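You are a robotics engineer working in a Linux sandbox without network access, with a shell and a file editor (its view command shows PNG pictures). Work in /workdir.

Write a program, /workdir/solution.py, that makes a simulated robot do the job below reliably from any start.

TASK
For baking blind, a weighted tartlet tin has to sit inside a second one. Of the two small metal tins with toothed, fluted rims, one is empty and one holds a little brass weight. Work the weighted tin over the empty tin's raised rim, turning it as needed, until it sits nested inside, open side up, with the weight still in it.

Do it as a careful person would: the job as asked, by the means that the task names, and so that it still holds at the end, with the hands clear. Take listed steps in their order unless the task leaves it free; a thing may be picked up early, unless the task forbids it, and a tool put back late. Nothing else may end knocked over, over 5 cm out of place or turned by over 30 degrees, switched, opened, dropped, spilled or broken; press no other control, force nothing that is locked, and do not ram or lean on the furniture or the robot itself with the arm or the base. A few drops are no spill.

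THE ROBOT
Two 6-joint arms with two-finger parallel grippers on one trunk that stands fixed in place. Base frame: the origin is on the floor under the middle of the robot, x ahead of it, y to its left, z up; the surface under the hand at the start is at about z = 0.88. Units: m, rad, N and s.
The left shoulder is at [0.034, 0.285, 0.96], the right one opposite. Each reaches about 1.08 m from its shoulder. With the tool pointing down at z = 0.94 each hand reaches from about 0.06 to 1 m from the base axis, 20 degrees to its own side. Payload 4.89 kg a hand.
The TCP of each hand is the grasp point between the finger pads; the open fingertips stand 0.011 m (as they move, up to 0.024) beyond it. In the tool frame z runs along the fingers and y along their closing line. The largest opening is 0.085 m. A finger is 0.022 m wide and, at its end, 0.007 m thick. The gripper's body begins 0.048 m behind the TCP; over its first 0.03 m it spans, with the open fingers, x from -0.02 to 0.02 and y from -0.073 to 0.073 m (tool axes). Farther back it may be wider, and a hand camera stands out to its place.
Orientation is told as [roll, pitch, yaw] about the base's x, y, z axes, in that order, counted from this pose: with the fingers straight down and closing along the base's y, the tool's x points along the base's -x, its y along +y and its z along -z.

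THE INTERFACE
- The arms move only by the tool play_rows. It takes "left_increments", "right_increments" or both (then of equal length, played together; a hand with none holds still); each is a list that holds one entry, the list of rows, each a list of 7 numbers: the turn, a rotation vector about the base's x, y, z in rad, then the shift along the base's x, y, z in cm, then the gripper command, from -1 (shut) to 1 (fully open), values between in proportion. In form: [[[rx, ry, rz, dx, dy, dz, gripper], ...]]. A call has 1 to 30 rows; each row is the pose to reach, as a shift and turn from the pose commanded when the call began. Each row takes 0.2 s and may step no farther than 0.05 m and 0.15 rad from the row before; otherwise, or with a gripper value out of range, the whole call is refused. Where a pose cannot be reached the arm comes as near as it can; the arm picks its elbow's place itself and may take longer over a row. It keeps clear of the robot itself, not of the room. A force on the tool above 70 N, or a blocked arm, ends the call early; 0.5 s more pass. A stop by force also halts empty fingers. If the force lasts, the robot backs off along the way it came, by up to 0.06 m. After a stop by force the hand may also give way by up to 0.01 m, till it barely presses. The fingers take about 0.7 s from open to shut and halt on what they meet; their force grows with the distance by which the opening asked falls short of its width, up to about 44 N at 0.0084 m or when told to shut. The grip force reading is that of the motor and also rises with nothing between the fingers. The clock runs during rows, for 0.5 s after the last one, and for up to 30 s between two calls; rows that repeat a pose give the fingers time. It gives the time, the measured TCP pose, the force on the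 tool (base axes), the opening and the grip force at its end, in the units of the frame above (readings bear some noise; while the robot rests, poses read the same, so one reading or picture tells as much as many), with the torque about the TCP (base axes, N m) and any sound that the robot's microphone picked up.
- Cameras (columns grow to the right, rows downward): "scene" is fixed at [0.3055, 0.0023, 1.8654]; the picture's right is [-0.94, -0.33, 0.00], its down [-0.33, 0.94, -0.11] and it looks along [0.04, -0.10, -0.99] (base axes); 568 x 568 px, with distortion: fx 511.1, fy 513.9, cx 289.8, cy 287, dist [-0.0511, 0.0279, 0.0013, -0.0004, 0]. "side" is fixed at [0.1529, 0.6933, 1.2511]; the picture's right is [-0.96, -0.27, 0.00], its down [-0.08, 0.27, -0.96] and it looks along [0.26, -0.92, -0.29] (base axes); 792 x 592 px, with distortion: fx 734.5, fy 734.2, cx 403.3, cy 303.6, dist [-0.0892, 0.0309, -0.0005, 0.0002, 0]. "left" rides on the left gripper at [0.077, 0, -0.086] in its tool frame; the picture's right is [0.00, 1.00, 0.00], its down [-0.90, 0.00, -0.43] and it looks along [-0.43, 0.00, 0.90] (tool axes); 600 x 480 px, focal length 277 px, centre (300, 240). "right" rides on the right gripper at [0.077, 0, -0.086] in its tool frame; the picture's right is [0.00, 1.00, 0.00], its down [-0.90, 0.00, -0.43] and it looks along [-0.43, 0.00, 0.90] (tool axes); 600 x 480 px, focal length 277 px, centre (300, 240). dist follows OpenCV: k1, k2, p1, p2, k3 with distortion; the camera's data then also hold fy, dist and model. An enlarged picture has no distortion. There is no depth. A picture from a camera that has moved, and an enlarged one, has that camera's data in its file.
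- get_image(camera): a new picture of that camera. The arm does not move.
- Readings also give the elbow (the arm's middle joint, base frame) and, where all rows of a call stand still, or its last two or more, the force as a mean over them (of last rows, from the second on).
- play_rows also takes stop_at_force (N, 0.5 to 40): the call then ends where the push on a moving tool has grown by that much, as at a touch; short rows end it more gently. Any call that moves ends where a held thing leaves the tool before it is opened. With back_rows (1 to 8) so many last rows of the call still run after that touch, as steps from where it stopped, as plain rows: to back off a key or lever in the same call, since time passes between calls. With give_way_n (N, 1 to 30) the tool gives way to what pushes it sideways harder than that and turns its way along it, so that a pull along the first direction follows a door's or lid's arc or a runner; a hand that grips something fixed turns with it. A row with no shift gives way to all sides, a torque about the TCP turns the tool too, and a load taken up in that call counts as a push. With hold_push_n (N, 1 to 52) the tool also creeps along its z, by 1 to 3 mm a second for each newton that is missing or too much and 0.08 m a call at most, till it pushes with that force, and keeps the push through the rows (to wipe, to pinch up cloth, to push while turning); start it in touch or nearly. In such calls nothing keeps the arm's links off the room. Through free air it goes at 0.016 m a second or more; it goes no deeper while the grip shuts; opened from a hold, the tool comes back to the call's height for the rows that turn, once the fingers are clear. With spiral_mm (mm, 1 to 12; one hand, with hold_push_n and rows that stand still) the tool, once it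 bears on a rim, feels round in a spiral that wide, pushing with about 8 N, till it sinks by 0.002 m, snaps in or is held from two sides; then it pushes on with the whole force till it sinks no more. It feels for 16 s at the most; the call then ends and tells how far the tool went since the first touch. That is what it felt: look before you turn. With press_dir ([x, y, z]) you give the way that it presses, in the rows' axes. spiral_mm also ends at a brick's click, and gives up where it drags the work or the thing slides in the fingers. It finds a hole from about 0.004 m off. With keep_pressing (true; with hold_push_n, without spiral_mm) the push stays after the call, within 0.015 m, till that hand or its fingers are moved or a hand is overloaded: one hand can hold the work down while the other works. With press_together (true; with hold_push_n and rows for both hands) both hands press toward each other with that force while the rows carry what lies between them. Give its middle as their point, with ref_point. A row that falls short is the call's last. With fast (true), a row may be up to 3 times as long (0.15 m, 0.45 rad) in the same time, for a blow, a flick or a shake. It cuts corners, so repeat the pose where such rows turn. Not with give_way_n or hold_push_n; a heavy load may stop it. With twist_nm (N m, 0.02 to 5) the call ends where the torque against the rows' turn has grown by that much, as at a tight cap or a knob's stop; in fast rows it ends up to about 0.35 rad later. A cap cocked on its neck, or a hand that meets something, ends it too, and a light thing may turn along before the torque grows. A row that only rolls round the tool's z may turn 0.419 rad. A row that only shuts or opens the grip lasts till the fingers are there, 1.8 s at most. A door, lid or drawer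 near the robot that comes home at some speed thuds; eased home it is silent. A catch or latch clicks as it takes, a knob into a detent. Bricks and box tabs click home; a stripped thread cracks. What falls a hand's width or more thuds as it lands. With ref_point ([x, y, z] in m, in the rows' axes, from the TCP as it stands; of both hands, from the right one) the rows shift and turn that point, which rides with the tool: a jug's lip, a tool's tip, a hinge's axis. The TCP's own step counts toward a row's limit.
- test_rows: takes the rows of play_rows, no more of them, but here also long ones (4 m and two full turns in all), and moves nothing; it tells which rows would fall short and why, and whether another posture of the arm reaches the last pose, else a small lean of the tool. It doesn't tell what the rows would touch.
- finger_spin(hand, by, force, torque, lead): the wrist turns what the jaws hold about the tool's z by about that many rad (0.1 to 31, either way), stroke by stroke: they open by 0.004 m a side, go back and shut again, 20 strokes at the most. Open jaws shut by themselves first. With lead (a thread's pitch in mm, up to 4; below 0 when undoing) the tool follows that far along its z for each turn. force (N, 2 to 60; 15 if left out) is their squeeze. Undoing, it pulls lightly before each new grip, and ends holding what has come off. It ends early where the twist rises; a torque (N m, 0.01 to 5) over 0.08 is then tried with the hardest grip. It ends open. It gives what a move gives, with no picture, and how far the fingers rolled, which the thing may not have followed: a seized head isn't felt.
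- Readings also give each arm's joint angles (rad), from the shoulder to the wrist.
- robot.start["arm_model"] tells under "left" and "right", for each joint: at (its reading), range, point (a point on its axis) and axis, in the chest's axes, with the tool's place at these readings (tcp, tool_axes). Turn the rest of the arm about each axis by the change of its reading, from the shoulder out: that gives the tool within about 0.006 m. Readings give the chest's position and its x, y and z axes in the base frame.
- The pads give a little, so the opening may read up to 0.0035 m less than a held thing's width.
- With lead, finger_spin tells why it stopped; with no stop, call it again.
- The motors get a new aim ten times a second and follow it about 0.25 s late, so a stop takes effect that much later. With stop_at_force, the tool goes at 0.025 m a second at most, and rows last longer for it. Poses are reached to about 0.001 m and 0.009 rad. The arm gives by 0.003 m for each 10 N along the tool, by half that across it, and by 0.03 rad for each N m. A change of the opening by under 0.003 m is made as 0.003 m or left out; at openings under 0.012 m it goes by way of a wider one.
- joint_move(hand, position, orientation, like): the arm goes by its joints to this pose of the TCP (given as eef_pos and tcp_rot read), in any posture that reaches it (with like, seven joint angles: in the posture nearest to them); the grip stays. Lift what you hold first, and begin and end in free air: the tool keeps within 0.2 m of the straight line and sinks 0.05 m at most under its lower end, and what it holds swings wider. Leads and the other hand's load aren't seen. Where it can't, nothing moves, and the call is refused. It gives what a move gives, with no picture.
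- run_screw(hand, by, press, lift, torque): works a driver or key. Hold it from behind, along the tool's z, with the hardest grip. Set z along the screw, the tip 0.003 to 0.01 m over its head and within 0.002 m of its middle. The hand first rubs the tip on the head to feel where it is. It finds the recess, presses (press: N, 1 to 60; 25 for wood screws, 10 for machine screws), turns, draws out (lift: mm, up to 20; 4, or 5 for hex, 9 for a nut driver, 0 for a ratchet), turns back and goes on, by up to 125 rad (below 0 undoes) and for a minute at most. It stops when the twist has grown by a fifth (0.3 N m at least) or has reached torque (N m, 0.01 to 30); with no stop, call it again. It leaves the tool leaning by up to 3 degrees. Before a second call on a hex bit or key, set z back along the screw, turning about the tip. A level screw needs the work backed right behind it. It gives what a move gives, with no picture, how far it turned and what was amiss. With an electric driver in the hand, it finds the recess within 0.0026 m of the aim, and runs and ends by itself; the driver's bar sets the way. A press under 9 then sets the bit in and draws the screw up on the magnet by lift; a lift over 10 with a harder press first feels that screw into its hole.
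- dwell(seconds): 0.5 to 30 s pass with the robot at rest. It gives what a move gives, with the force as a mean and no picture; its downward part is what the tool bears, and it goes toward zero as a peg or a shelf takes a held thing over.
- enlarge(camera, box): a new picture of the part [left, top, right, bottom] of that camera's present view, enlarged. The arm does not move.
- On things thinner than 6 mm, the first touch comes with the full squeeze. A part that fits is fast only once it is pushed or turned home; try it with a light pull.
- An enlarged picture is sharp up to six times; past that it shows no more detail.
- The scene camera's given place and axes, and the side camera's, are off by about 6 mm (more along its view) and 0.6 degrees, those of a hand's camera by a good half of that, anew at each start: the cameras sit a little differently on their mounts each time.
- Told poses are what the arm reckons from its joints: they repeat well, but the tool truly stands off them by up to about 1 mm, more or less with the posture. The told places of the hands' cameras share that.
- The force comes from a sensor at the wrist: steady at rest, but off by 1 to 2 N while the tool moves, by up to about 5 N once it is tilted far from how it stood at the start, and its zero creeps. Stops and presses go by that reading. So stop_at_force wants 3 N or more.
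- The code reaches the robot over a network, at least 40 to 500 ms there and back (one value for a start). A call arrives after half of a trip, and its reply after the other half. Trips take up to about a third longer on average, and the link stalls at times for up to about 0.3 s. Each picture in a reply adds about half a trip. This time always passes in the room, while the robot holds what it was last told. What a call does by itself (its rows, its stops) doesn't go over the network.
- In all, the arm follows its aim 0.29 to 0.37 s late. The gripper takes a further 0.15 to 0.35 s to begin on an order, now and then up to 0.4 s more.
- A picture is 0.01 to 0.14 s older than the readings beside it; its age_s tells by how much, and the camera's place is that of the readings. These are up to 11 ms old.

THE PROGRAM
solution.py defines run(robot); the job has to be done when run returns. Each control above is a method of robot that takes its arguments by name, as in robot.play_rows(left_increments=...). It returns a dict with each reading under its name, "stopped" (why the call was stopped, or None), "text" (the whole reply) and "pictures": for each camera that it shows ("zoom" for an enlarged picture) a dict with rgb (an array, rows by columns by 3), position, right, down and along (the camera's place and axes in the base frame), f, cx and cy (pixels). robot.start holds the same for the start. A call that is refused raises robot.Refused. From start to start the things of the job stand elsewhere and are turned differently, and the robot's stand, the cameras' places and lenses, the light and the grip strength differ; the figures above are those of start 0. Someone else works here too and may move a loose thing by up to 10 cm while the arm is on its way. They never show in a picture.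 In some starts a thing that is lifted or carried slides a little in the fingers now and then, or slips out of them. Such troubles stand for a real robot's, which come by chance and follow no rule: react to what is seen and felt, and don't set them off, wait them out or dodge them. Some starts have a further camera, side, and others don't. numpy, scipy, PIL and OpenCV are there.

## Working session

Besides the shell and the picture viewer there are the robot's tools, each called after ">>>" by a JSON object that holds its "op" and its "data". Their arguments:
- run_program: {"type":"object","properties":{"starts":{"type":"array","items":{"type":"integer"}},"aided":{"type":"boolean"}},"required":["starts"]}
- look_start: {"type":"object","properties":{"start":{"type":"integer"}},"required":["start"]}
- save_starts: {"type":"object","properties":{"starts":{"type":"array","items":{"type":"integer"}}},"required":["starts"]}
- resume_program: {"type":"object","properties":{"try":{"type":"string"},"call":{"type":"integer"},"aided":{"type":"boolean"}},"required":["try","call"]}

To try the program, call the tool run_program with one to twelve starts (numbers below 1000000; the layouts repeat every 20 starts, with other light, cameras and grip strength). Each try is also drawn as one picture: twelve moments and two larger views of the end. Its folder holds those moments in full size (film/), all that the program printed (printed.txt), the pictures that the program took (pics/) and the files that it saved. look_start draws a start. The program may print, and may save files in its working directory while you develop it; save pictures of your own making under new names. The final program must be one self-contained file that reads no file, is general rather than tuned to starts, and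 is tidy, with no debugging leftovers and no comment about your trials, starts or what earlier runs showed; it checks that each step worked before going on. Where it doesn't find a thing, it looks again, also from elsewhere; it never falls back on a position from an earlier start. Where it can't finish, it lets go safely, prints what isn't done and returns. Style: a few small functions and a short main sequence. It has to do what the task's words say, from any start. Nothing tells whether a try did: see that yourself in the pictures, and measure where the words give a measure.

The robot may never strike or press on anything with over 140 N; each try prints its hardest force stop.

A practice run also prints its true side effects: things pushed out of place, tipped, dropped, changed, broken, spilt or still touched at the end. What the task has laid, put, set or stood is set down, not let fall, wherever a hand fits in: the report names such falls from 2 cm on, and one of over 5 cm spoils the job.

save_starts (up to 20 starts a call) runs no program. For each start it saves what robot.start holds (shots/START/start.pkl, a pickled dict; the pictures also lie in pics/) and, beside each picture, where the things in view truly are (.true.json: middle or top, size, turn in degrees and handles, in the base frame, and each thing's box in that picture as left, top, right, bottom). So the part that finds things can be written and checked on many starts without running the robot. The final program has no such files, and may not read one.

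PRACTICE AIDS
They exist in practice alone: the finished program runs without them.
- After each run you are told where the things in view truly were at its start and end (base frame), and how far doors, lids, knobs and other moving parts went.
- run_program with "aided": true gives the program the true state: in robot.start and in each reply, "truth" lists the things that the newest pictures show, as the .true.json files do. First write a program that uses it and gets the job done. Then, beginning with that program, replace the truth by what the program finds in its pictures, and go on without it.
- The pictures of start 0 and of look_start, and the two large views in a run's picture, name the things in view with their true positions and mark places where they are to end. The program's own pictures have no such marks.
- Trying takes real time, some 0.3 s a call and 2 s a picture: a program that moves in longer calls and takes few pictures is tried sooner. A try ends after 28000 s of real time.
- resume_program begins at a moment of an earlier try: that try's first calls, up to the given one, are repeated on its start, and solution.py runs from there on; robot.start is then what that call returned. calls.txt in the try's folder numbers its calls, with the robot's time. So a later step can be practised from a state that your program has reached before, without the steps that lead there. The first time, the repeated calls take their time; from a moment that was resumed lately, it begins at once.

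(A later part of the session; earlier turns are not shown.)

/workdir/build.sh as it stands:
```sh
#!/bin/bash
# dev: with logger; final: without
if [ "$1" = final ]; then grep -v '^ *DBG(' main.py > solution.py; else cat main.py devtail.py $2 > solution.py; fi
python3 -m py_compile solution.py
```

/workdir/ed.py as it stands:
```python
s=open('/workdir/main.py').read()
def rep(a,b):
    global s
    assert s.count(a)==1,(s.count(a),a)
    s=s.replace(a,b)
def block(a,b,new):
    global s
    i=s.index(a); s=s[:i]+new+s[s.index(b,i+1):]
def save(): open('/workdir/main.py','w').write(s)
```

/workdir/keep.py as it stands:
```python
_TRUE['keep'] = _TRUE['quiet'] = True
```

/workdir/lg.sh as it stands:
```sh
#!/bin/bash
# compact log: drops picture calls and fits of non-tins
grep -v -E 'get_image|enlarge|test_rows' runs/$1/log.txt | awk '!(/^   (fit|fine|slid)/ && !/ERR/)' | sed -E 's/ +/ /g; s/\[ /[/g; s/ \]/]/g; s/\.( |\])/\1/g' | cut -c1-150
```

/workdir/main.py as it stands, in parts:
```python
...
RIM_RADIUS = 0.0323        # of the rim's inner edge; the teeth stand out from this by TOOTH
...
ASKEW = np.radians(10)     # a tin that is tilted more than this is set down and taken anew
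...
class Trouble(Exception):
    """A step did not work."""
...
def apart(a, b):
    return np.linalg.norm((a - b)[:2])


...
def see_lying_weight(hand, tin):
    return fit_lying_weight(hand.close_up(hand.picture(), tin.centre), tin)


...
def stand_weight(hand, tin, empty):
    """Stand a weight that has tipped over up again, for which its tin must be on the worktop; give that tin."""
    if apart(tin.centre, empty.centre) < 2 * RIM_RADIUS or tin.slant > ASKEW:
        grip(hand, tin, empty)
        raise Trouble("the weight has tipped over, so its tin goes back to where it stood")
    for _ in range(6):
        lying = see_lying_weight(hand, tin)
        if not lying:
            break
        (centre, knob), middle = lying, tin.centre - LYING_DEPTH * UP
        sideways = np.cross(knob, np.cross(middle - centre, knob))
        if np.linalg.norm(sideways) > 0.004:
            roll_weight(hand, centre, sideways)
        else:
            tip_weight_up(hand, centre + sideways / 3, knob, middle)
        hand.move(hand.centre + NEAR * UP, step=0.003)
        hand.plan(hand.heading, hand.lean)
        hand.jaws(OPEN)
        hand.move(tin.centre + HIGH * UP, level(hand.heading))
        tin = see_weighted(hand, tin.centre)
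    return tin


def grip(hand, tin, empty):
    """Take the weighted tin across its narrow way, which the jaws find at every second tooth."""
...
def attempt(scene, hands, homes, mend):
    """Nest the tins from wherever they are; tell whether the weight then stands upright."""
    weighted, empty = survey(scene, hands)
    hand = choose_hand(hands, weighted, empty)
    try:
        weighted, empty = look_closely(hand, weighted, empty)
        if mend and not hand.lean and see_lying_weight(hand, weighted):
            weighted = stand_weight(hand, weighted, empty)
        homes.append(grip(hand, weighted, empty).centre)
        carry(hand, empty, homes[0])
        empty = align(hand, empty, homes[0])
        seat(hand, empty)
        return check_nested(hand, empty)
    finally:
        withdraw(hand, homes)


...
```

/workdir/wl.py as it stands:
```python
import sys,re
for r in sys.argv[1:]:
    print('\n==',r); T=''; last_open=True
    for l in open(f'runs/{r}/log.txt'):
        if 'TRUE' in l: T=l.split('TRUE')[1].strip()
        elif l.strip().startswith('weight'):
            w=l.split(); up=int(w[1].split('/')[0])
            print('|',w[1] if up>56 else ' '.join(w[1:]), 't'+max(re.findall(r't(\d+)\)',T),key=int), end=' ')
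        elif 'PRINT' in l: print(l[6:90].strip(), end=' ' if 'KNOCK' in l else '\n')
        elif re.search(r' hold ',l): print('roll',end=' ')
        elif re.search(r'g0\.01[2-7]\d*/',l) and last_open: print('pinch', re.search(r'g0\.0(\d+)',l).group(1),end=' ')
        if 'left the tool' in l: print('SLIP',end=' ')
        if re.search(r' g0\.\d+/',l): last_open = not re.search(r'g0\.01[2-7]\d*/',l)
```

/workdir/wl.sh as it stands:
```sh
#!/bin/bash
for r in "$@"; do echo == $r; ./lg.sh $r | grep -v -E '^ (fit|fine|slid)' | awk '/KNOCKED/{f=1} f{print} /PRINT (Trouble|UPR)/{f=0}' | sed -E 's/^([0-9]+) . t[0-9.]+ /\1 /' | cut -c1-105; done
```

>>> {"op": "run_program", "data": {"starts": [2,3,8,9,11,16], "aided": true}}

```text
start 2: the program ran to its end; ended at 252 s after 163 calls; force stops 0; side effects: none; picture: runs/025_start2/film.png
truly, at the start (base frame, m): fluted tartlet tin middle [0.4, 0.1, 0.889], turned 120.0 degrees; fluted tartlet tin middle [0.418, -0.127, 0.889], turned -65.0 degrees; pudding basin middle [0.63, -0.19, 0.908], turned 90.0 degrees; apple middle [0.633, 0.094, 0.909], turned 91.0 degrees; lettuce leaf middle [0.638, 0.289, 0.912], turned 145.0 degrees; dial middle [0.62, -0.45, 0.928], turned to 0.0 degrees (shut 0.0, open 355.0); onion middle [0.636, -0.034, 0.91], turned 90.0 degrees; twenty gram weight middle [0.4, 0.1, 0.893], turned 90.0 degrees; lettuce leaf middle [0.658, 0.299, 0.905], turned 120.0 degrees; salad bowl middle [0.66, 0.3, 0.91], turned 90.0 degrees; kitchen timer middle [0.62, -0.45, 0.897], turned -90.0 degrees; lettuce leaf middle [0.66, 0.3, 0.893], turned 90.0 degrees; five hundred gram weight middle [0.8, -0.22, 0.906], turned -90.0 degrees; two hundred gram weight middle [0.8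, -0.158, 0.899], turned -90.0 degrees; rice jug middle [0.758, -0.43, 0.925], turned -180.0 degrees; hundred gram weight middle [0.8, -0.096, 0.895], turned -90.0 degrees
truly, at the end (base frame, m): fluted tartlet tin middle [0.42, -0.129, 0.9], turned 115.0 degrees; fluted tartlet tin middle [0.42, -0.128, 0.889], turned -65.0 degrees; dial middle [0.62, -0.45, 0.928], turned to 0.0 degrees (shut 0.0, open 355.0); sponge middle [0.565, 0.47, 0.895]; kitchen timer middle [0.62, -0.45, 0.897], turned -90.0 degrees; churn crank middle [0.699, 0.571, 0.99], turned to -0.1 degrees (shut 0.0, open 360.0); lettuce leaf middle [0.638, 0.289, 0.912], turned 145.0 degrees; lettuce leaf middle [0.658, 0.299, 0.905], turned 120.0 degrees; salad bowl middle [0.66, 0.3, 0.91], turned 90.0 degrees; lettuce leaf middle [0.66, 0.3, 0.893], turned 90.0 degrees; butter churn middle [0.701, 0.58, 0.98], turned -90.0 degrees; pudding basin middle [0.63, -0.19, 0.908], turned 90.0 degrees; nutcracker lever middle [0.67, -0.75, 1.122], turned to -95.0 degrees (shut -95.0, open 3.0); twenty gram weight middle [0.42, -0.126, 0.904], turned 105.0 degrees; rice jug middle [0.758, -0.43, 0.925], turned -180.0 degrees; coffee mill crank middle [0.67, 0.79, 1.113], turned to -0.0 degrees (shut 0.0, open 360.0)
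truly, parts that move: dial turns from 0 (shut) to 355 (open) degrees: 0 at the start, 0 to 0 on the way, 0 at the end; salad spinner crank turns from 0 (shut) to 360 (open) degrees: 0 at the start, 0 to 0 on the way, 0 at the end; churn crank turns from 0 (shut) to 360 (open) degrees: -0.1 at the start, -0.1 to -0.1 on the way, -0.1 at the end; coffee mill crank turns from 0 (shut) to 360 (open) degrees: -0 at the start, -0 to -0 on the way, -0 at the end; nutcracker lever turns from -95 (shut) to 3 (open) degrees: -95 at the start, -95 to -95 on the way, -95 at the end
Trouble: knocked
Trouble: the weight has tipped over, so its tin goes back to where it stood
Done: the weighted tin sits nested in the empty one.

start 3: the program ran to its end; ended at 311 s after 175 calls; force stops 0; side effects: none; picture: runs/025_start3/film.png
truly, at the start (base frame, m): fluted tartlet tin middle [0.4, 0.15, 0.889], turned 120.0 degrees; fluted tartlet tin middle [0.441, 0.043, 0.889], turned 114.0 degrees; pudding basin middle [0.63, -0.14, 0.908], turned 90.0 degrees; onion middle [0.636, 0.016, 0.91], turned 90.0 degrees; sponge middle [0.565, 0.52, 0.895]; lettuce leaf middle [0.638, 0.339, 0.912], turned 145.0 degrees; churn crank middle [0.699, 0.621, 0.99], turned to -0.1 degrees (shut 0.0, open 360.0); lettuce leaf middle [0.658, 0.349, 0.905], turned 120.0 degrees; salad bowl middle [0.66, 0.35, 0.91], turned 90.0 degrees; lettuce leaf middle [0.66, 0.35, 0.893], turned 90.0 degrees; apple middle [0.633, 0.144, 0.909], turned 91.0 degrees; butter churn middle [0.701, 0.63, 0.98], turned -90.0 degrees; two hundred gram weight middle [0.8, -0.108, 0.899], turned -90.0 degrees; hundred gram weight middle [0.8, -0.046, 0.895], turned -90.0 degrees;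 five hundred gram weight middle [0.8, -0.17, 0.906], turned -90.0 degrees; fifty gram weight middle [0.8, 0.016, 0.892], turned -90.0 degrees
truly, at the end (base frame, m): fluted tartlet tin middle [0.441, 0.045, 0.9], turned 115.0 degrees; fluted tartlet tin middle [0.441, 0.045, 0.889], turned 116.0 degrees; dial middle [0.62, -0.4, 0.928], turned to 0.0 degrees (shut 0.0, open 355.0); sponge middle [0.565, 0.52, 0.895]; kitchen timer middle [0.62, -0.4, 0.897], turned -90.0 degrees; lettuce leaf middle [0.638, 0.339, 0.912], turned 145.0 degrees; lettuce leaf middle [0.658, 0.349, 0.905], turned 120.0 degrees; salad bowl middle [0.66, 0.35, 0.91], turned 90.0 degrees; lettuce leaf middle [0.66, 0.35, 0.893], turned 90.0 degrees; nutcracker lever middle [0.67, -0.7, 1.122], turned to -95.0 degrees (shut -95.0, open 3.0); churn crank middle [0.699, 0.621, 0.99], turned to -0.1 degrees (shut 0.0, open 360.0); rice jug middle [0.758, -0.38, 0.925], turned -180.0 degrees; butter churn middle [0.701, 0.63, 0.98], turned -90.0 degrees; apple middle [0.633, 0.144, 0.909], turned 91.0 degrees; pudding basin middle [0.63, -0.14, 0.908], turned 90.0 degrees
truly, parts that move: churn crank turns from 0 (shut) to 360 (open) degrees: -0.1 at the start, -0.1 to -0.1 on the way, -0.1 at the end; dial turns from 0 (shut) to 355 (open) degrees: 0 at the start, 0 to 0 on the way, 0 at the end; nutcracker lever turns from -95 (shut) to 3 (open) degrees: -95 at the start, -95 to -95 on the way, -95 at the end
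Trouble: knocked
Trouble: the weight has tipped over, so its tin goes back to where it stood
Done: the weighted tin sits nested in the empty one.

start 8: the program ran to its end; ended at 291 s after 174 calls; force stops 0; side effects: none; picture: runs/025_start8/film.png
truly, at the start (base frame, m): fluted tartlet tin middle [0.35, 0.1, 0.889], turned 120.0 degrees; fluted tartlet tin middle [0.429, -0.115, 0.889], turned 167.0 degrees; pudding basin middle [0.58, -0.19, 0.908], turned 90.0 degrees; onion middle [0.586, -0.034, 0.91], turned 90.0 degrees; lettuce leaf middle [0.588, 0.289, 0.912], turned 145.0 degrees; lettuce leaf middle [0.608, 0.299, 0.905], turned 120.0 degrees; five hundred gram weight middle [0.75, -0.22, 0.906], turned -90.0 degrees; salad bowl middle [0.61, 0.3, 0.91], turned 90.0 degrees; two hundred gram weight middle [0.75, -0.158, 0.899], turned -90.0 degrees; apple middle [0.583, 0.094, 0.909], turned 91.0 degrees; lettuce leaf middle [0.61, 0.3, 0.893], turned 90.0 degrees; hundred gram weight middle [0.75, -0.096, 0.895], turned -90.0 degrees; dial middle [0.57, -0.45, 0.928], turned to 0.0 degrees (shut 0.0, open 355.0); fifty gram weight middle [0.75, -0.034, 0.892], turned -90.0 degrees; kitchen timer middle [0.57, -0.45, 0.897], turned -90.0 degrees; twenty gram weight middle [0.35, 0.1, 0.893], turned 90.0 degrees
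truly, at the end (base frame, m): fluted tartlet tin middle [0.429, -0.113, 0.9], turned 107.0 degrees; fluted tartlet tin middle [0.429, -0.113, 0.889], turned 167.0 degrees; dial middle [0.57, -0.45, 0.928], turned to 0.0 degrees (shut 0.0, open 355.0); sponge middle [0.515, 0.47, 0.895]; kitchen timer middle [0.57, -0.45, 0.897], turned -90.0 degrees; churn crank middle [0.649, 0.571, 0.99], turned to -0.1 degrees (shut 0.0, open 360.0); lettuce leaf middle [0.588, 0.289, 0.912], turned 145.0 degrees; lettuce leaf middle [0.608, 0.299, 0.905], turned 120.0 degrees; salad bowl middle [0.61, 0.3, 0.91], turned 90.0 degrees; lettuce leaf middle [0.61, 0.3, 0.893], turned 90.0 degrees; butter churn middle [0.651, 0.58, 0.98], turned -90.0 degrees; rice jug middle [0.708, -0.43, 0.925], turned -180.0 degrees; nutcracker lever middle [0.62, -0.75, 1.122], turned to -95.0 degrees (shut -95.0, open 3.0); pudding basin middle [0.58, -0.19, 0.908], turned 90.0 degrees; twenty gram weight middle [0.429, -0.117, 0.904], turned 105.0 degrees; apple middle [0.583, 0.094, 0.909], turned 91.0 degrees
truly, parts that move: dial turns from 0 (shut) to 355 (open) degrees: 0 at the start, 0 to 0 on the way, 0 at the end; churn crank turns from 0 (shut) to 360 (open) degrees: -0.1 at the start, -0.1 to -0.1 on the way, -0.1 at the end; nutcracker lever turns from -95 (shut) to 3 (open) degrees: -95 at the start, -95 to -95 on the way, -95 at the end
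Trouble: knocked
Trouble: the weight has tipped over, so its tin goes back to where it stood
Done: the weighted tin sits nested in the empty one.

start 9: the program ran to its end; ended at 261 s after 162 calls; force stops 0; side effects: none; picture: runs/025_start9/film.png
truly, at the start (base frame, m): fluted tartlet tin middle [0.35, 0.15, 0.889], turned 120.0 degrees; fluted tartlet tin middle [0.327, -0.021, 0.889], turned -50.0 degrees; pudding basin middle [0.58, -0.14, 0.908], turned 90.0 degrees; lettuce leaf middle [0.588, 0.339, 0.912], turned 145.0 degrees; onion middle [0.586, 0.016, 0.91], turned 90.0 degrees; lettuce leaf middle [0.608, 0.349, 0.905], turned 120.0 degrees; apple middle [0.583, 0.144, 0.909], turned 91.0 degrees; salad bowl middle [0.61, 0.35, 0.91], turned 90.0 degrees; lettuce leaf middle [0.61, 0.35, 0.893], turned 90.0 degrees; twenty gram weight middle [0.35, 0.15, 0.893], turned 90.0 degrees; sponge middle [0.515, 0.52, 0.895]; two hundred gram weight middle [0.75, -0.108, 0.899], turned -90.0 degrees; dial middle [0.57, -0.4, 0.928], turned to 0.0 degrees (shut 0.0, open 355.0); five hundred gram weight middle [0.75, -0.17, 0.906], turned -90.0 degrees; hundred gram weight middle [0.75, -0.046, 0.895], turned -90.0 degrees; fifty gram weight middle [0.75, 0.016, 0.892], turned -90.0 degrees
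truly, at the end (base frame, m): fluted tartlet tin middle [0.331, -0.02, 0.9], turned 123.0 degrees; fluted tartlet tin middle [0.331, -0.02, 0.889], turned -58.0 degrees; dial middle [0.57, -0.4, 0.928], turned to 0.0 degrees (shut 0.0, open 355.0); kitchen timer middle [0.57, -0.4, 0.897], turned -90.0 degrees; sponge middle [0.515, 0.52, 0.895]; lettuce leaf middle [0.588, 0.339, 0.912], turned 145.0 degrees; lettuce leaf middle [0.608, 0.349, 0.905], turned 120.0 degrees; salad bowl middle [0.61, 0.35, 0.91], turned 90.0 degrees; lettuce leaf middle [0.61, 0.35, 0.893], turned 90.0 degrees; nutcracker lever middle [0.62, -0.7, 1.122], turned to -95.0 degrees (shut -95.0, open 3.0); rice jug middle [0.708, -0.38, 0.925], turned -180.0 degrees; butter churn middle [0.651, 0.63, 0.98], turned -90.0 degrees; apple middle [0.583, 0.144, 0.909], turned 91.0 degrees; pudding basin middle [0.58, -0.14, 0.908], turned 90.0 degrees
truly, parts that move: dial turns from 0 (shut) to 355 (open) degrees: 0 at the start, 0 to 0 on the way, 0 at the end; churn crank turns from 0 (shut) to 360 (open) degrees: -0.1 at the start, -0.1 to -0.1 on the way, -0.1 at the end; nutcracker lever turns from -95 (shut) to 3 (open) degrees: -95 at the start, -95 to -95 on the way, -95 at the end
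Trouble: knocked
Trouble: the weight has tipped over, so its tin goes back to where it stood
Done: the weighted tin sits nested in the empty one.

start 11: the program ran to its end; ended at 403 s after 239 calls; force stops 0; side effects: none; picture: runs/025_start11/film.png
truly, at the start (base frame, m): fluted tartlet tin middle [0.4, 0.1, 0.889], turned 120.0 degrees; fluted tartlet tin middle [0.484, -0.083, 0.889], turned -150.0 degrees; pudding basin middle [0.63, -0.19, 0.908], turned 90.0 degrees; dial middle [0.62, -0.45, 0.928], turned to 0.0 degrees (shut 0.0, open 355.0); kitchen timer middle [0.62, -0.45, 0.897], turned -90.0 degrees; five hundred gram weight middle [0.8, -0.22, 0.906], turned -90.0 degrees; onion middle [0.636, -0.034, 0.91], turned 90.0 degrees; twenty gram weight middle [0.4, 0.1, 0.893], turned 90.0 degrees; rice jug middle [0.758, -0.43, 0.925], turned -180.0 degrees; two hundred gram weight middle [0.8, -0.158, 0.899], turned -90.0 degrees; apple middle [0.633, 0.094, 0.909], turned 91.0 degrees; hundred gram weight middle [0.8, -0.096, 0.895], turned -90.0 degrees; lettuce leaf middle [0.638, 0.289, 0.912], turned 145.0 degrees; lettuce leaf middle [0.658, 0.299, 0.905], turned 120.0 degrees; salad bowl middle [0.66, 0.3, 0.91], turned 90.0 degrees; fifty gram weight middle [0.8, -0.034, 0.892], turned -90.0 degrees
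truly, at the end (base frame, m): fluted tartlet tin middle [0.486, -0.086, 0.9], turned 174.0 degrees; fluted tartlet tin middle [0.486, -0.086, 0.889], turned -156.0 degrees; dial middle [0.62, -0.45, 0.928], turned to 0.0 degrees (shut 0.0, open 355.0); sponge middle [0.565, 0.47, 0.895]; kitchen timer middle [0.62, -0.45, 0.897], turned -90.0 degrees; churn crank middle [0.699, 0.571, 0.99], turned to -0.1 degrees (shut 0.0, open 360.0); lettuce leaf middle [0.638, 0.289, 0.912], turned 145.0 degrees; lettuce leaf middle [0.658, 0.299, 0.905], turned 120.0 degrees; salad bowl middle [0.66, 0.3, 0.91], turned 90.0 degrees; lettuce leaf middle [0.66, 0.3, 0.893], turned 90.0 degrees; butter churn middle [0.701, 0.58, 0.98], turned -90.0 degrees; pudding basin middle [0.63, -0.19, 0.908], turned 90.0 degrees; nutcracker lever middle [0.67, -0.75, 1.122], turned to -95.0 degrees (shut -95.0, open 3.0); rice jug middle [0.758, -0.43, 0.925], turned -180.0 degrees; twenty gram weight middle [0.487, -0.08, 0.904], turned 117.0 degrees
truly, parts that move: dial turns from 0 (shut) to 355 (open) degrees: 0 at the start, 0 to 0 on the way, 0 at the end; churn crank turns from 0 (shut) to 360 (open) degrees: -0.1 at the start, -0.1 to -0.1 on the way, -0.1 at the end; nutcracker lever turns from -95 (shut) to 3 (open) degrees: -95 at the start, -95 to -95 on the way, -95 at the end
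Trouble: stopped in row 9 (right hand): the held thing left the tool; the commanded pose is now the 
Trouble: the weight has tipped over, so its tin goes back to where it stood
Trouble: the weight has tipped over, so its tin goes back to where it stood
Trouble: knocked
Done: the weighted tin sits nested in the empty one.

start 16: the program ran to its end; ended at 470 s after 232 calls; force stops 0; side effects: none; picture: runs/025_start16/film.png
truly, at the start (base frame, m): fluted tartlet tin middle [0.4, 0.15, 0.889], turned 120.0 degrees; fluted tartlet tin middle [0.464, -0.142, 0.889], turned 107.0 degrees; apple middle [0.633, 0.144, 0.909], turned 91.0 degrees; twenty gram weight middle [0.4, 0.15, 0.893], turned 90.0 degrees; lettuce leaf middle [0.638, 0.339, 0.912], turned 145.0 degrees; onion middle [0.636, 0.016, 0.91], turned 90.0 degrees; lettuce leaf middle [0.658, 0.349, 0.905], turned 120.0 degrees; salad bowl middle [0.66, 0.35, 0.91], turned 90.0 degrees; lettuce leaf middle [0.66, 0.35, 0.893], turned 90.0 degrees; pudding basin middle [0.63, -0.14, 0.908], turned 90.0 degrees; fifty gram weight middle [0.8, 0.016, 0.892], turned -90.0 degrees; sponge middle [0.565, 0.52, 0.895]; dial middle [0.62, -0.4, 0.928], turned to 0.0 degrees (shut 0.0, open 355.0); salad spinner crank middle [0.96, 0.165, 1.08], turned to 0.0 degrees (shut 0.0, open 360.0); hundred gram weight middle [0.8, -0.046, 0.895], turned -90.0 degrees; kitchen timer middle [0.62, -0.4, 0.897], turned -90.0 degrees
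truly, at the end (base frame, m): fluted tartlet tin middle [0.465, -0.142, 0.9], turned 108.0 degrees; fluted tartlet tin middle [0.465, -0.142, 0.889], turned 107.0 degrees; dial middle [0.62, -0.4, 0.928], turned to 0.0 degrees (shut 0.0, open 355.0); sponge middle [0.565, 0.52, 0.895]; kitchen timer middle [0.62, -0.4, 0.897], turned -90.0 degrees; lettuce leaf middle [0.638, 0.339, 0.912], turned 145.0 degrees; lettuce leaf middle [0.658, 0.349, 0.905], turned 120.0 degrees; salad bowl middle [0.66, 0.35, 0.91], turned 90.0 degrees; lettuce leaf middle [0.66, 0.35, 0.893], turned 90.0 degrees; nutcracker lever middle [0.67, -0.7, 1.122], turned to -95.0 degrees (shut -95.0, open 3.0); churn crank middle [0.699, 0.621, 0.99], turned to -0.1 degrees (shut 0.0, open 360.0); twenty gram weight middle [0.463, -0.145, 0.904], turned 4.0 degrees; rice jug middle [0.758, -0.38, 0.925], turned -180.0 degrees; butter churn middle [0.701, 0.63, 0.98], turned -90.0 degrees; apple middle [0.633, 0.144, 0.909], turned 91.0 degrees; pudding basin middle [0.63, -0.14, 0.908], turned 90.0 degrees
truly, parts that move: dial turns from 0 (shut) to 355 (open) degrees: 0 at the start, 0 to 0 on the way, 0 at the end; salad spinner crank turns from 0 (shut) to 360 (open) degrees: 0 at the start, 0 to 0 on the way, 0 at the end; churn crank turns from 0 (shut) to 360 (open) degrees: -0.1 at the start, -0.1 to -0.1 on the way, -0.1 at the end; nutcracker lever turns from -95 (shut) to 3 (open) degrees: -95 at the start, -95 to -95 on the way, -95 at the end
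Trouble: knocked
Trouble: the weight has tipped over, so its tin goes back to where it stood
Trouble: the weighted tin hangs askew in the jaws
Done: the weighted tin sits nested in the empty one.
```

```bash
cd /workdir && python3 wl.py 025_start{2,3,8,9,11,16}
```

```text
== 025_start2
roll pinch 152 KNOCKED -119 Trouble: knocked
| 35/56 az-130 [ 9.3 -9. ] t92 Trouble: the weight has tipped over, so its tin goes back to where it stood
| 41/52 az-120 [ 0.6 -3.3] t90 | 42/55 az-120 [ 0.3 -3.3] t90 pinch 152 | 75/42 t0 roll | 68/51 t1 Done: the weighted tin sits nested in the empty one.

== 025_start3
roll pinch 155 KNOCKED 41 Trouble: knocked
| 46/55 az-150 [ 2.1 11.1] t93 Trouble: the weight has tipped over, so its tin goes back to where it stood
| 43/57 az35 [5.4 4.8] t90 | 44/57 az35 [5.4 4.8] t90 pinch 155 | 69/39 t0 roll | 70/47 t0 Done: the weighted tin sits nested in the empty one.

== 025_start8
roll pinch 156 KNOCKED 43 Trouble: knocked
| 37/61 az50 [-11.7 6.9] t89 Trouble: the weight has tipped over, so its tin goes back to where it stood
| 43/57 az60 [-3.9 -0.3] t90 | 41/53 az65 [-3.3 -0.6] t90 pinch 152 | 70/42 t0 roll | 67/42 t1 Done: the weighted tin sits nested in the empty one.

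== 025_start9
roll pinch 152 KNOCKED 48 Trouble: knocked
| 42/57 az-145 [ 0. 11.4] t93 Trouble: the weight has tipped over, so its tin goes back to where it stood
| 46/58 az35 [4.5 6.3] t90 | 41/59 az35 [4.5 6.3] t90 pinch 156 | 73/42 t0 roll | 71/49 t0 Done: the weighted tin sits nested in the empty one.

== 025_start11
SLIP Trouble: stopped in row 9 (right hand): the held thing left the tool; the commanded
SLIP | 42/46 az-40 [-5.7 -6.3] t29 SLIP Trouble: the weight has tipped over, so its tin goes back to where it stood
| 40/49 az-50 [-0.3 -5.7] t30 Trouble: the weight has tipped over, so its tin goes back to where it stood
| 70/49 t0 roll pinch 132 KNOCKED 98 Trouble: knocked
| 72/46 t1 roll | 69/51 t0 Done: the weighted tin sits nested in the empty one.

== 025_start16
roll pinch 151 KNOCKED 159 Trouble: knocked
| 35/52 az155 [2.7 3.6] t92 Trouble: the weight has tipped over, so its tin goes back to where it stood
| 49/62 az170 [1.8 4.2] t90 | 49/60 az170 [1.8 4.2] t90 roll | 51/65 az165 [1.2 0.6] t90 pinch 156 | 54/63 az170 [1.2 0.6] t90 pinch 156 | 73/41 t0 SLIP Trouble: the weighted tin hangs askew in the jaws
| 69/39 t0 roll | 65/44 t0 Done: the weighted tin sits nested in the empty one.
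```

```bash
cd /workdir && ./lg.sh 025_start11 | grep -v -E '^ (fit|fine|slid)' | sed -E 's/^([0-9]+) . t[0-9.]+ /\1 /' | cut -c1-105 | awk '/held thing/{f=1} f{print} /weight 70/{exit}' | grep -v -E '1\.[01][0-9]*\]' | head -70
```

```text
44 [0.4843, -0.0848, 0.9315] r[8 -1 0] Fz0.4 g0.0496/0.1 row 9 (right hand): the held thing left the tool
 TRUE (480,-71,906 y118 t15) (484,-83,889 y-150 t0) (480,-74,909 y89 t15)
45 [0.4845, -0.0851, 0.9316] r[8 -1 0] Fz0.4 g0.0767/0.1 
 TRUE (484,-72,903 y117 t29) (485,-81,889 y-149 t0) (485,-84,900 y83 t29)
46 [0.4845, -0.0852, 0.9666] r[8 -1 0] Fz-0.3 g0.0767/0.0 
PRINT Trouble: stopped in row 9 (right hand): the held thing left the tool; the commanded pose is now the
 hand right lean 0 heading 0 short 0
56 [0.4872, -0.0718, 0.9791] r[-0 -0 0] Fz0.5 g0.0767/0.1 
 weight 42/46 az-40 [-5.7 -6.3]
 stance lean 0 yaw -96 best -88
62 [0.4854, -0.0765, 0.9575] r[0 -0 -96] Fz0.4 g0.0767/0.1 
65 [0.4858, -0.0819, 0.9461] r[-0 0 -89] Fz0.8 g0.0767/0.1 
68 [0.4854, -0.0766, 0.9571] r[0 0 -96] Fz-0.1 g0.0767/0.1 
71 [0.484, -0.0767, 0.9312] r[0 0 -96] Fz0.6 g0.0767/0.1 
72 [0.4856, -0.0754, 0.9205] r[0 0 -96] Fz1.0 g0.0767/0.1 stop 
73 [0.4857, -0.0754, 0.9206] r[0 0 -96] Fz0.7 g0.0655/20.0 
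 TRUE (485,-72,902 y117 t29) (486,-81,889 y-149 t0) (486,-84,900 y83 t29)
74 [0.4857, -0.0754, 0.9207] r[0 0 -96] Fz0.8 g0.0764/0.2 
 TRUE (485,-72,903 y117 t30) (486,-81,889 y-149 t0) (486,-85,900 y83 t30)
75 [0.4847, -0.076, 0.9572] r[0 0 -96] Fz-0.6 g0.0764/0.1 
 stance lean 0 yaw -66 best -88
77 [0.4846, -0.076, 0.9577] r[0 -0 -66] Fz0.3 g0.0764/0.0 
80 [0.4859, -0.0765, 0.9315] r[0 0 -66] Fz1.1 g0.0764/0.0 
81 [0.4856, -0.0766, 0.9205] r[0 0 -66] Fz0.6 g0.0764/0.0 stop 
82 [0.4856, -0.0766, 0.9206] r[0 0 -66] Fz0.6 g0.0633/0.0 
83 [0.4853, -0.0767, 0.9225] r[0 0 -66] Fz0.4 g0.0633/0.1 
84 [0.4853, -0.0767, 0.9227] r[0 0 -66] Fz0.9 g0.0568/23.8 
 TRUE (484,-72,902 y117 t30) (485,-82,889 y-149 t0) (485,-85,900 y82 t30)
85 [0.4855, -0.0768, 0.9448] r[0 0 -66] Fz-0.3 g0.0507/0.4 row 3 (right hand): the held thing left the to
 TRUE (485,-72,903 y113 t29) (485,-81,889 y-149 t0) (489,-85,900 y69 t30)
86 [0.4855, -0.0768, 0.9448] r[0 0 -66] Fz0.0 g0.0767/0.0 
87 [0.4856, -0.0769, 0.98] r[0 0 -66] Fz0.2 g0.0767/0.0 
PRINT Trouble: the weight has tipped over, so its tin goes back to where it stood
 hand right lean 0 heading 0 short 0
97 [0.4874, -0.0714, 0.9791] r[0 0 0] Fz0.3 g0.0767/0.0 
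 weight 40/49 az-50 [-0.3 -5.7]
 stance lean 0 yaw -100 best -88
103 [0.4861, -0.0775, 0.9576] r[0 0 -100] Fz1.1 g0.0767/0.1 
106 [0.4854, -0.0766, 0.9309] r[0 0 -100] Fz0.5 g0.0767/0.0 
107 [0.4856, -0.0767, 0.9211] r[0 0 -100] Fz0.4 g0.0767/0.1 stop 
108 [0.4855, -0.0768, 0.9212] r[-0 0 -100] Fz0.7 g0.0655/19.9 
 TRUE (485,-72,902 y113 t30) (486,-81,889 y-149 t0) (489,-85,900 y69 t30)
109 [0.4855, -0.0768, 0.9212] r[-0 0 -100] Fz0.6 g0.0764/0.0 
110 [0.4863, -0.0764, 0.9575] r[-0 0 -100] Fz0.1 g0.0764/0.1 
 stance lean 0 yaw -70 best -88
112 [0.4858, -0.0769, 0.9575] r[0 0 -69] Fz0.1 g0.0764/0.2 
115 [0.4851, -0.0759, 0.9317] r[0 0 -69] Fz0.9 g0.0764/0.0 
116 [0.4857, -0.0765, 0.9207] r[0 0 -69] Fz0.9 g0.0764/0.1 stop 
117 [0.4857, -0.0765, 0.9207] r[0 0 -69] Fz0.8 g0.0633/0.1 
118 [0.4857, -0.076, 0.9225] r[0 0 -69] Fz0.1 g0.0636/0.2 
119 [0.4857, -0.076, 0.9227] r[0 0 -69] Fz0.4 g0.0568/24.0 
120 [0.4857, -0.0761, 0.9452] r[0 0 -69] Fz-0.3 g0.0568/24.5 
 TRUE (485,-72,924 y113 t30) (486,-81,889 y-149 t0) (489,-85,922 y69 t30)
121 [0.4009, 0.1001, 0.944] r[0 -0 -0] Fz-0.3 g0.0568/24.2 
 TRUE (397,102,923 y-178 t29) (486,-81,889 y-149 t0) (410,101,921 y139 t29)
122 [0.4005, 0.0998, 0.9187] r[0 -0 -0] Fz1.2 g0.0568/23.6 stop row 19 (right hand): the force on the too
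 TRUE (397,101,898 y-178 t29) (486,-81,889 y-149 t0) (410,101,896 y139 t29)
123 [0.4005, 0.0998, 0.9188] r[0 -0 -0] Fz0.9 g0.0764/0.0 
 TRUE (390,105,889 y177 t0) (486,-81,889 y-149 t0) (397,109,893 y121 t0)
124 [0.4008, 0.0996, 0.9539] r[0 -0 -0] Fz-0.2 g0.0764/0.1 
PRINT Trouble: the weight has tipped over, so its tin goes back to where it stood
 hand right lean 0 heading 0 short 0
137 [0.3921, 0.1074, 0.9789] r[-0 -0 0] Fz0.8 g0.0764/0.2 
140 [0.4909, -0.078, 0.9787] r[0 0 -0] Fz0.5 g0.0764/0.1 
143 [0.3897, 0.1046, 0.9801] r[-0 0 -0] Fz0.6 g0.0764/0.0 
 weight 70/49 az0 [1.8 3.6]
```

```bash
cd /workdir && cat > e11.py <<'EOF'
from ed import *
rep('''    if apart(tin.centre, empty.centre) < 2 * RIM_RADIUS or tin.slant > ASKEW:
        grip(hand, tin, empty)
        raise Trouble("the weight has tipped over, so its tin goes back to where it stood")
    for _ in range(6):
        lying = see_lying_weight(hand, tin)
        if not lying:
            break
''','''    for _ in range(6):
        lying = see_lying_weight(hand, tin)
        if not lying:
            break
        if apart(tin.centre, empty.centre) < 2 * RIM_RADIUS or tin.slant > ASKEW:
            grip(hand, tin, empty)
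            raise Trouble("the weight is not upright, so its tin goes back to where it stood")
''')
rep("        if mend and not hand.lean and see_lying_weight(hand, weighted):","        if mend and not hand.lean:")
save()
EOF
python3 e11.py && cp main.py main_v6.py && ./build.sh dev keep.py && sed -n '/^def roll_weight/,/^def grip/p;/^def check_nested/,$p' main.py | grep -v DBG
```

```text
def roll_weight(hand, centre, shift):
    """Roll a lying weight by a shift, under the shut fingertips."""
    hand.use_tips(0.0)
    hand.move(centre - 0.4 * shift + 0.016 * UP, level(line_near(bearing(UP, shift), hand.heading)), GENTLE)
    if hand.lower(hand.centre - 0.013 * UP):
        hand.glide(hand.centre + 2 * shift, step=0.002, hold_push_n=3)


def tip_weight_up(hand, centre, knob, middle):
    """Pinch a lying weight with the hand tipped one way; tip it the other way and set the weight down."""
    yaw = line_near(bearing(UP, knob), hand.heading)
    before, after = (Rotation.from_rotvec(tip * np.cross(knob, UP)) * level(yaw) for tip in (-0.55, 0.55))
    hand.use_tips(ASTRIDE)
    hand.move(centre - 0.007 * knob + 0.018 * UP, before, GENTLE, within=0.001)
    hand.lower(hand.centre - 0.016 * UP)
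    if hand.jaws(PINCH):
        hand.glide(middle + 0.008 * UP, step=0.003)
        hand.glide(hand.centre, after)
        hand.lower(middle)
    hand.jaws(ASTRIDE)


def stand_weight(hand, tin, empty):
    """Stand a weight that has tipped over up again, for which its tin must be on the worktop; give that tin."""
    for _ in range(6):
        lying = see_lying_weight(hand, tin)
        if not lying:
            break
        if apart(tin.centre, empty.centre) < 2 * RIM_RADIUS or tin.slant > ASKEW:
            grip(hand, tin, empty)
            raise Trouble("the weight is not upright, so its tin goes back to where it stood")
        (centre, knob), middle = lying, tin.centre - LYING_DEPTH * UP
        sideways = np.cross(knob, np.cross(middle - centre, knob))
        if np.linalg.norm(sideways) > 0.004:
            roll_weight(hand, centre, sideways)
        else:
            tip_weight_up(hand, centre + sideways / 3, knob, middle)
        hand.move(hand.centre + NEAR * UP, step=0.003)
        hand.plan(hand.heading, hand.lean)
        hand.jaws(OPEN)
        hand.move(tin.centre + HIGH * UP, level(hand.heading))
        tin = see_weighted(hand, tin.centre)
    return tin


def grip(hand, tin, empty):
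def check_nested(hand, empty):
    """Lift the open hand off and check the nest; tell whether the weight still stands in it."""
    goal = empty.centre + NEST_RISE * UP
    hand.move(hand.centre + NEAR * UP, step=GENTLE)
    tin = see_weighted(hand, goal)
    lying = see_lying_weight(hand, tin)
    if np.linalg.norm(tin.centre - goal) > 0.004 or tin.slant > (ASKEW if lying else ASKEW / 2):
        raise Trouble("the weighted tin does not sit squarely in the empty one")
    return not lying


def withdraw(hand, homes):
    """Put a tin that is still held back where it stood, open the jaws and take the hand away."""
    hand.plan(hand.heading, hand.lean)
    if hand.holding and homes:
        over = homes[0] + NEAR * UP
        stopped = hand.glide(np.r_[hand.centre[:2], over[2]], step=GENTLE)
        if not (stopped or hand.glide(over, level(hand.heading), GENTLE)):
            hand.lower(hand.centre - (NEAR + 0.008) * UP)
    hand.jaws(OPEN)
    hand.park()


def attempt(scene, hands, homes, mend):
    """Nest the tins from wherever they are; tell whether the weight then stands upright."""
    weighted, empty = survey(scene, hands)
    hand = choose_hand(hands, weighted, empty)
    try:
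        weighted, empty = look_closely(hand, weighted, empty)
        if mend and not hand.lean:
            weighted = stand_weight(hand, weighted, empty)
        homes.append(grip(hand, weighted, empty).centre)
        carry(hand, empty, homes[0])
        empty = align(hand, empty, homes[0])
        seat(hand, empty)
        return check_nested(hand, empty)
    finally:
        withdraw(hand, homes)


def run(robot):
    scene, hands, homes = Camera(robot, "scene"), [Hand(robot, "left"), Hand(robot, "right")], []
    for attempts_left in reversed(range(ATTEMPTS)):
        try:
            upright = attempt(scene, hands, homes, mend=bool(homes) and attempts_left > 1)
            print("Done: the weighted tin sits nested in the empty one.")
            if not upright:
                print("Not done: the weight has tipped over in its tin and could not be stood up again.")
            return
        except (Trouble, robot.Refused) as trouble:
            print(f"Trouble: {trouble}")
    print("Not done: the weighted tin is not nested in the empty one.")
```

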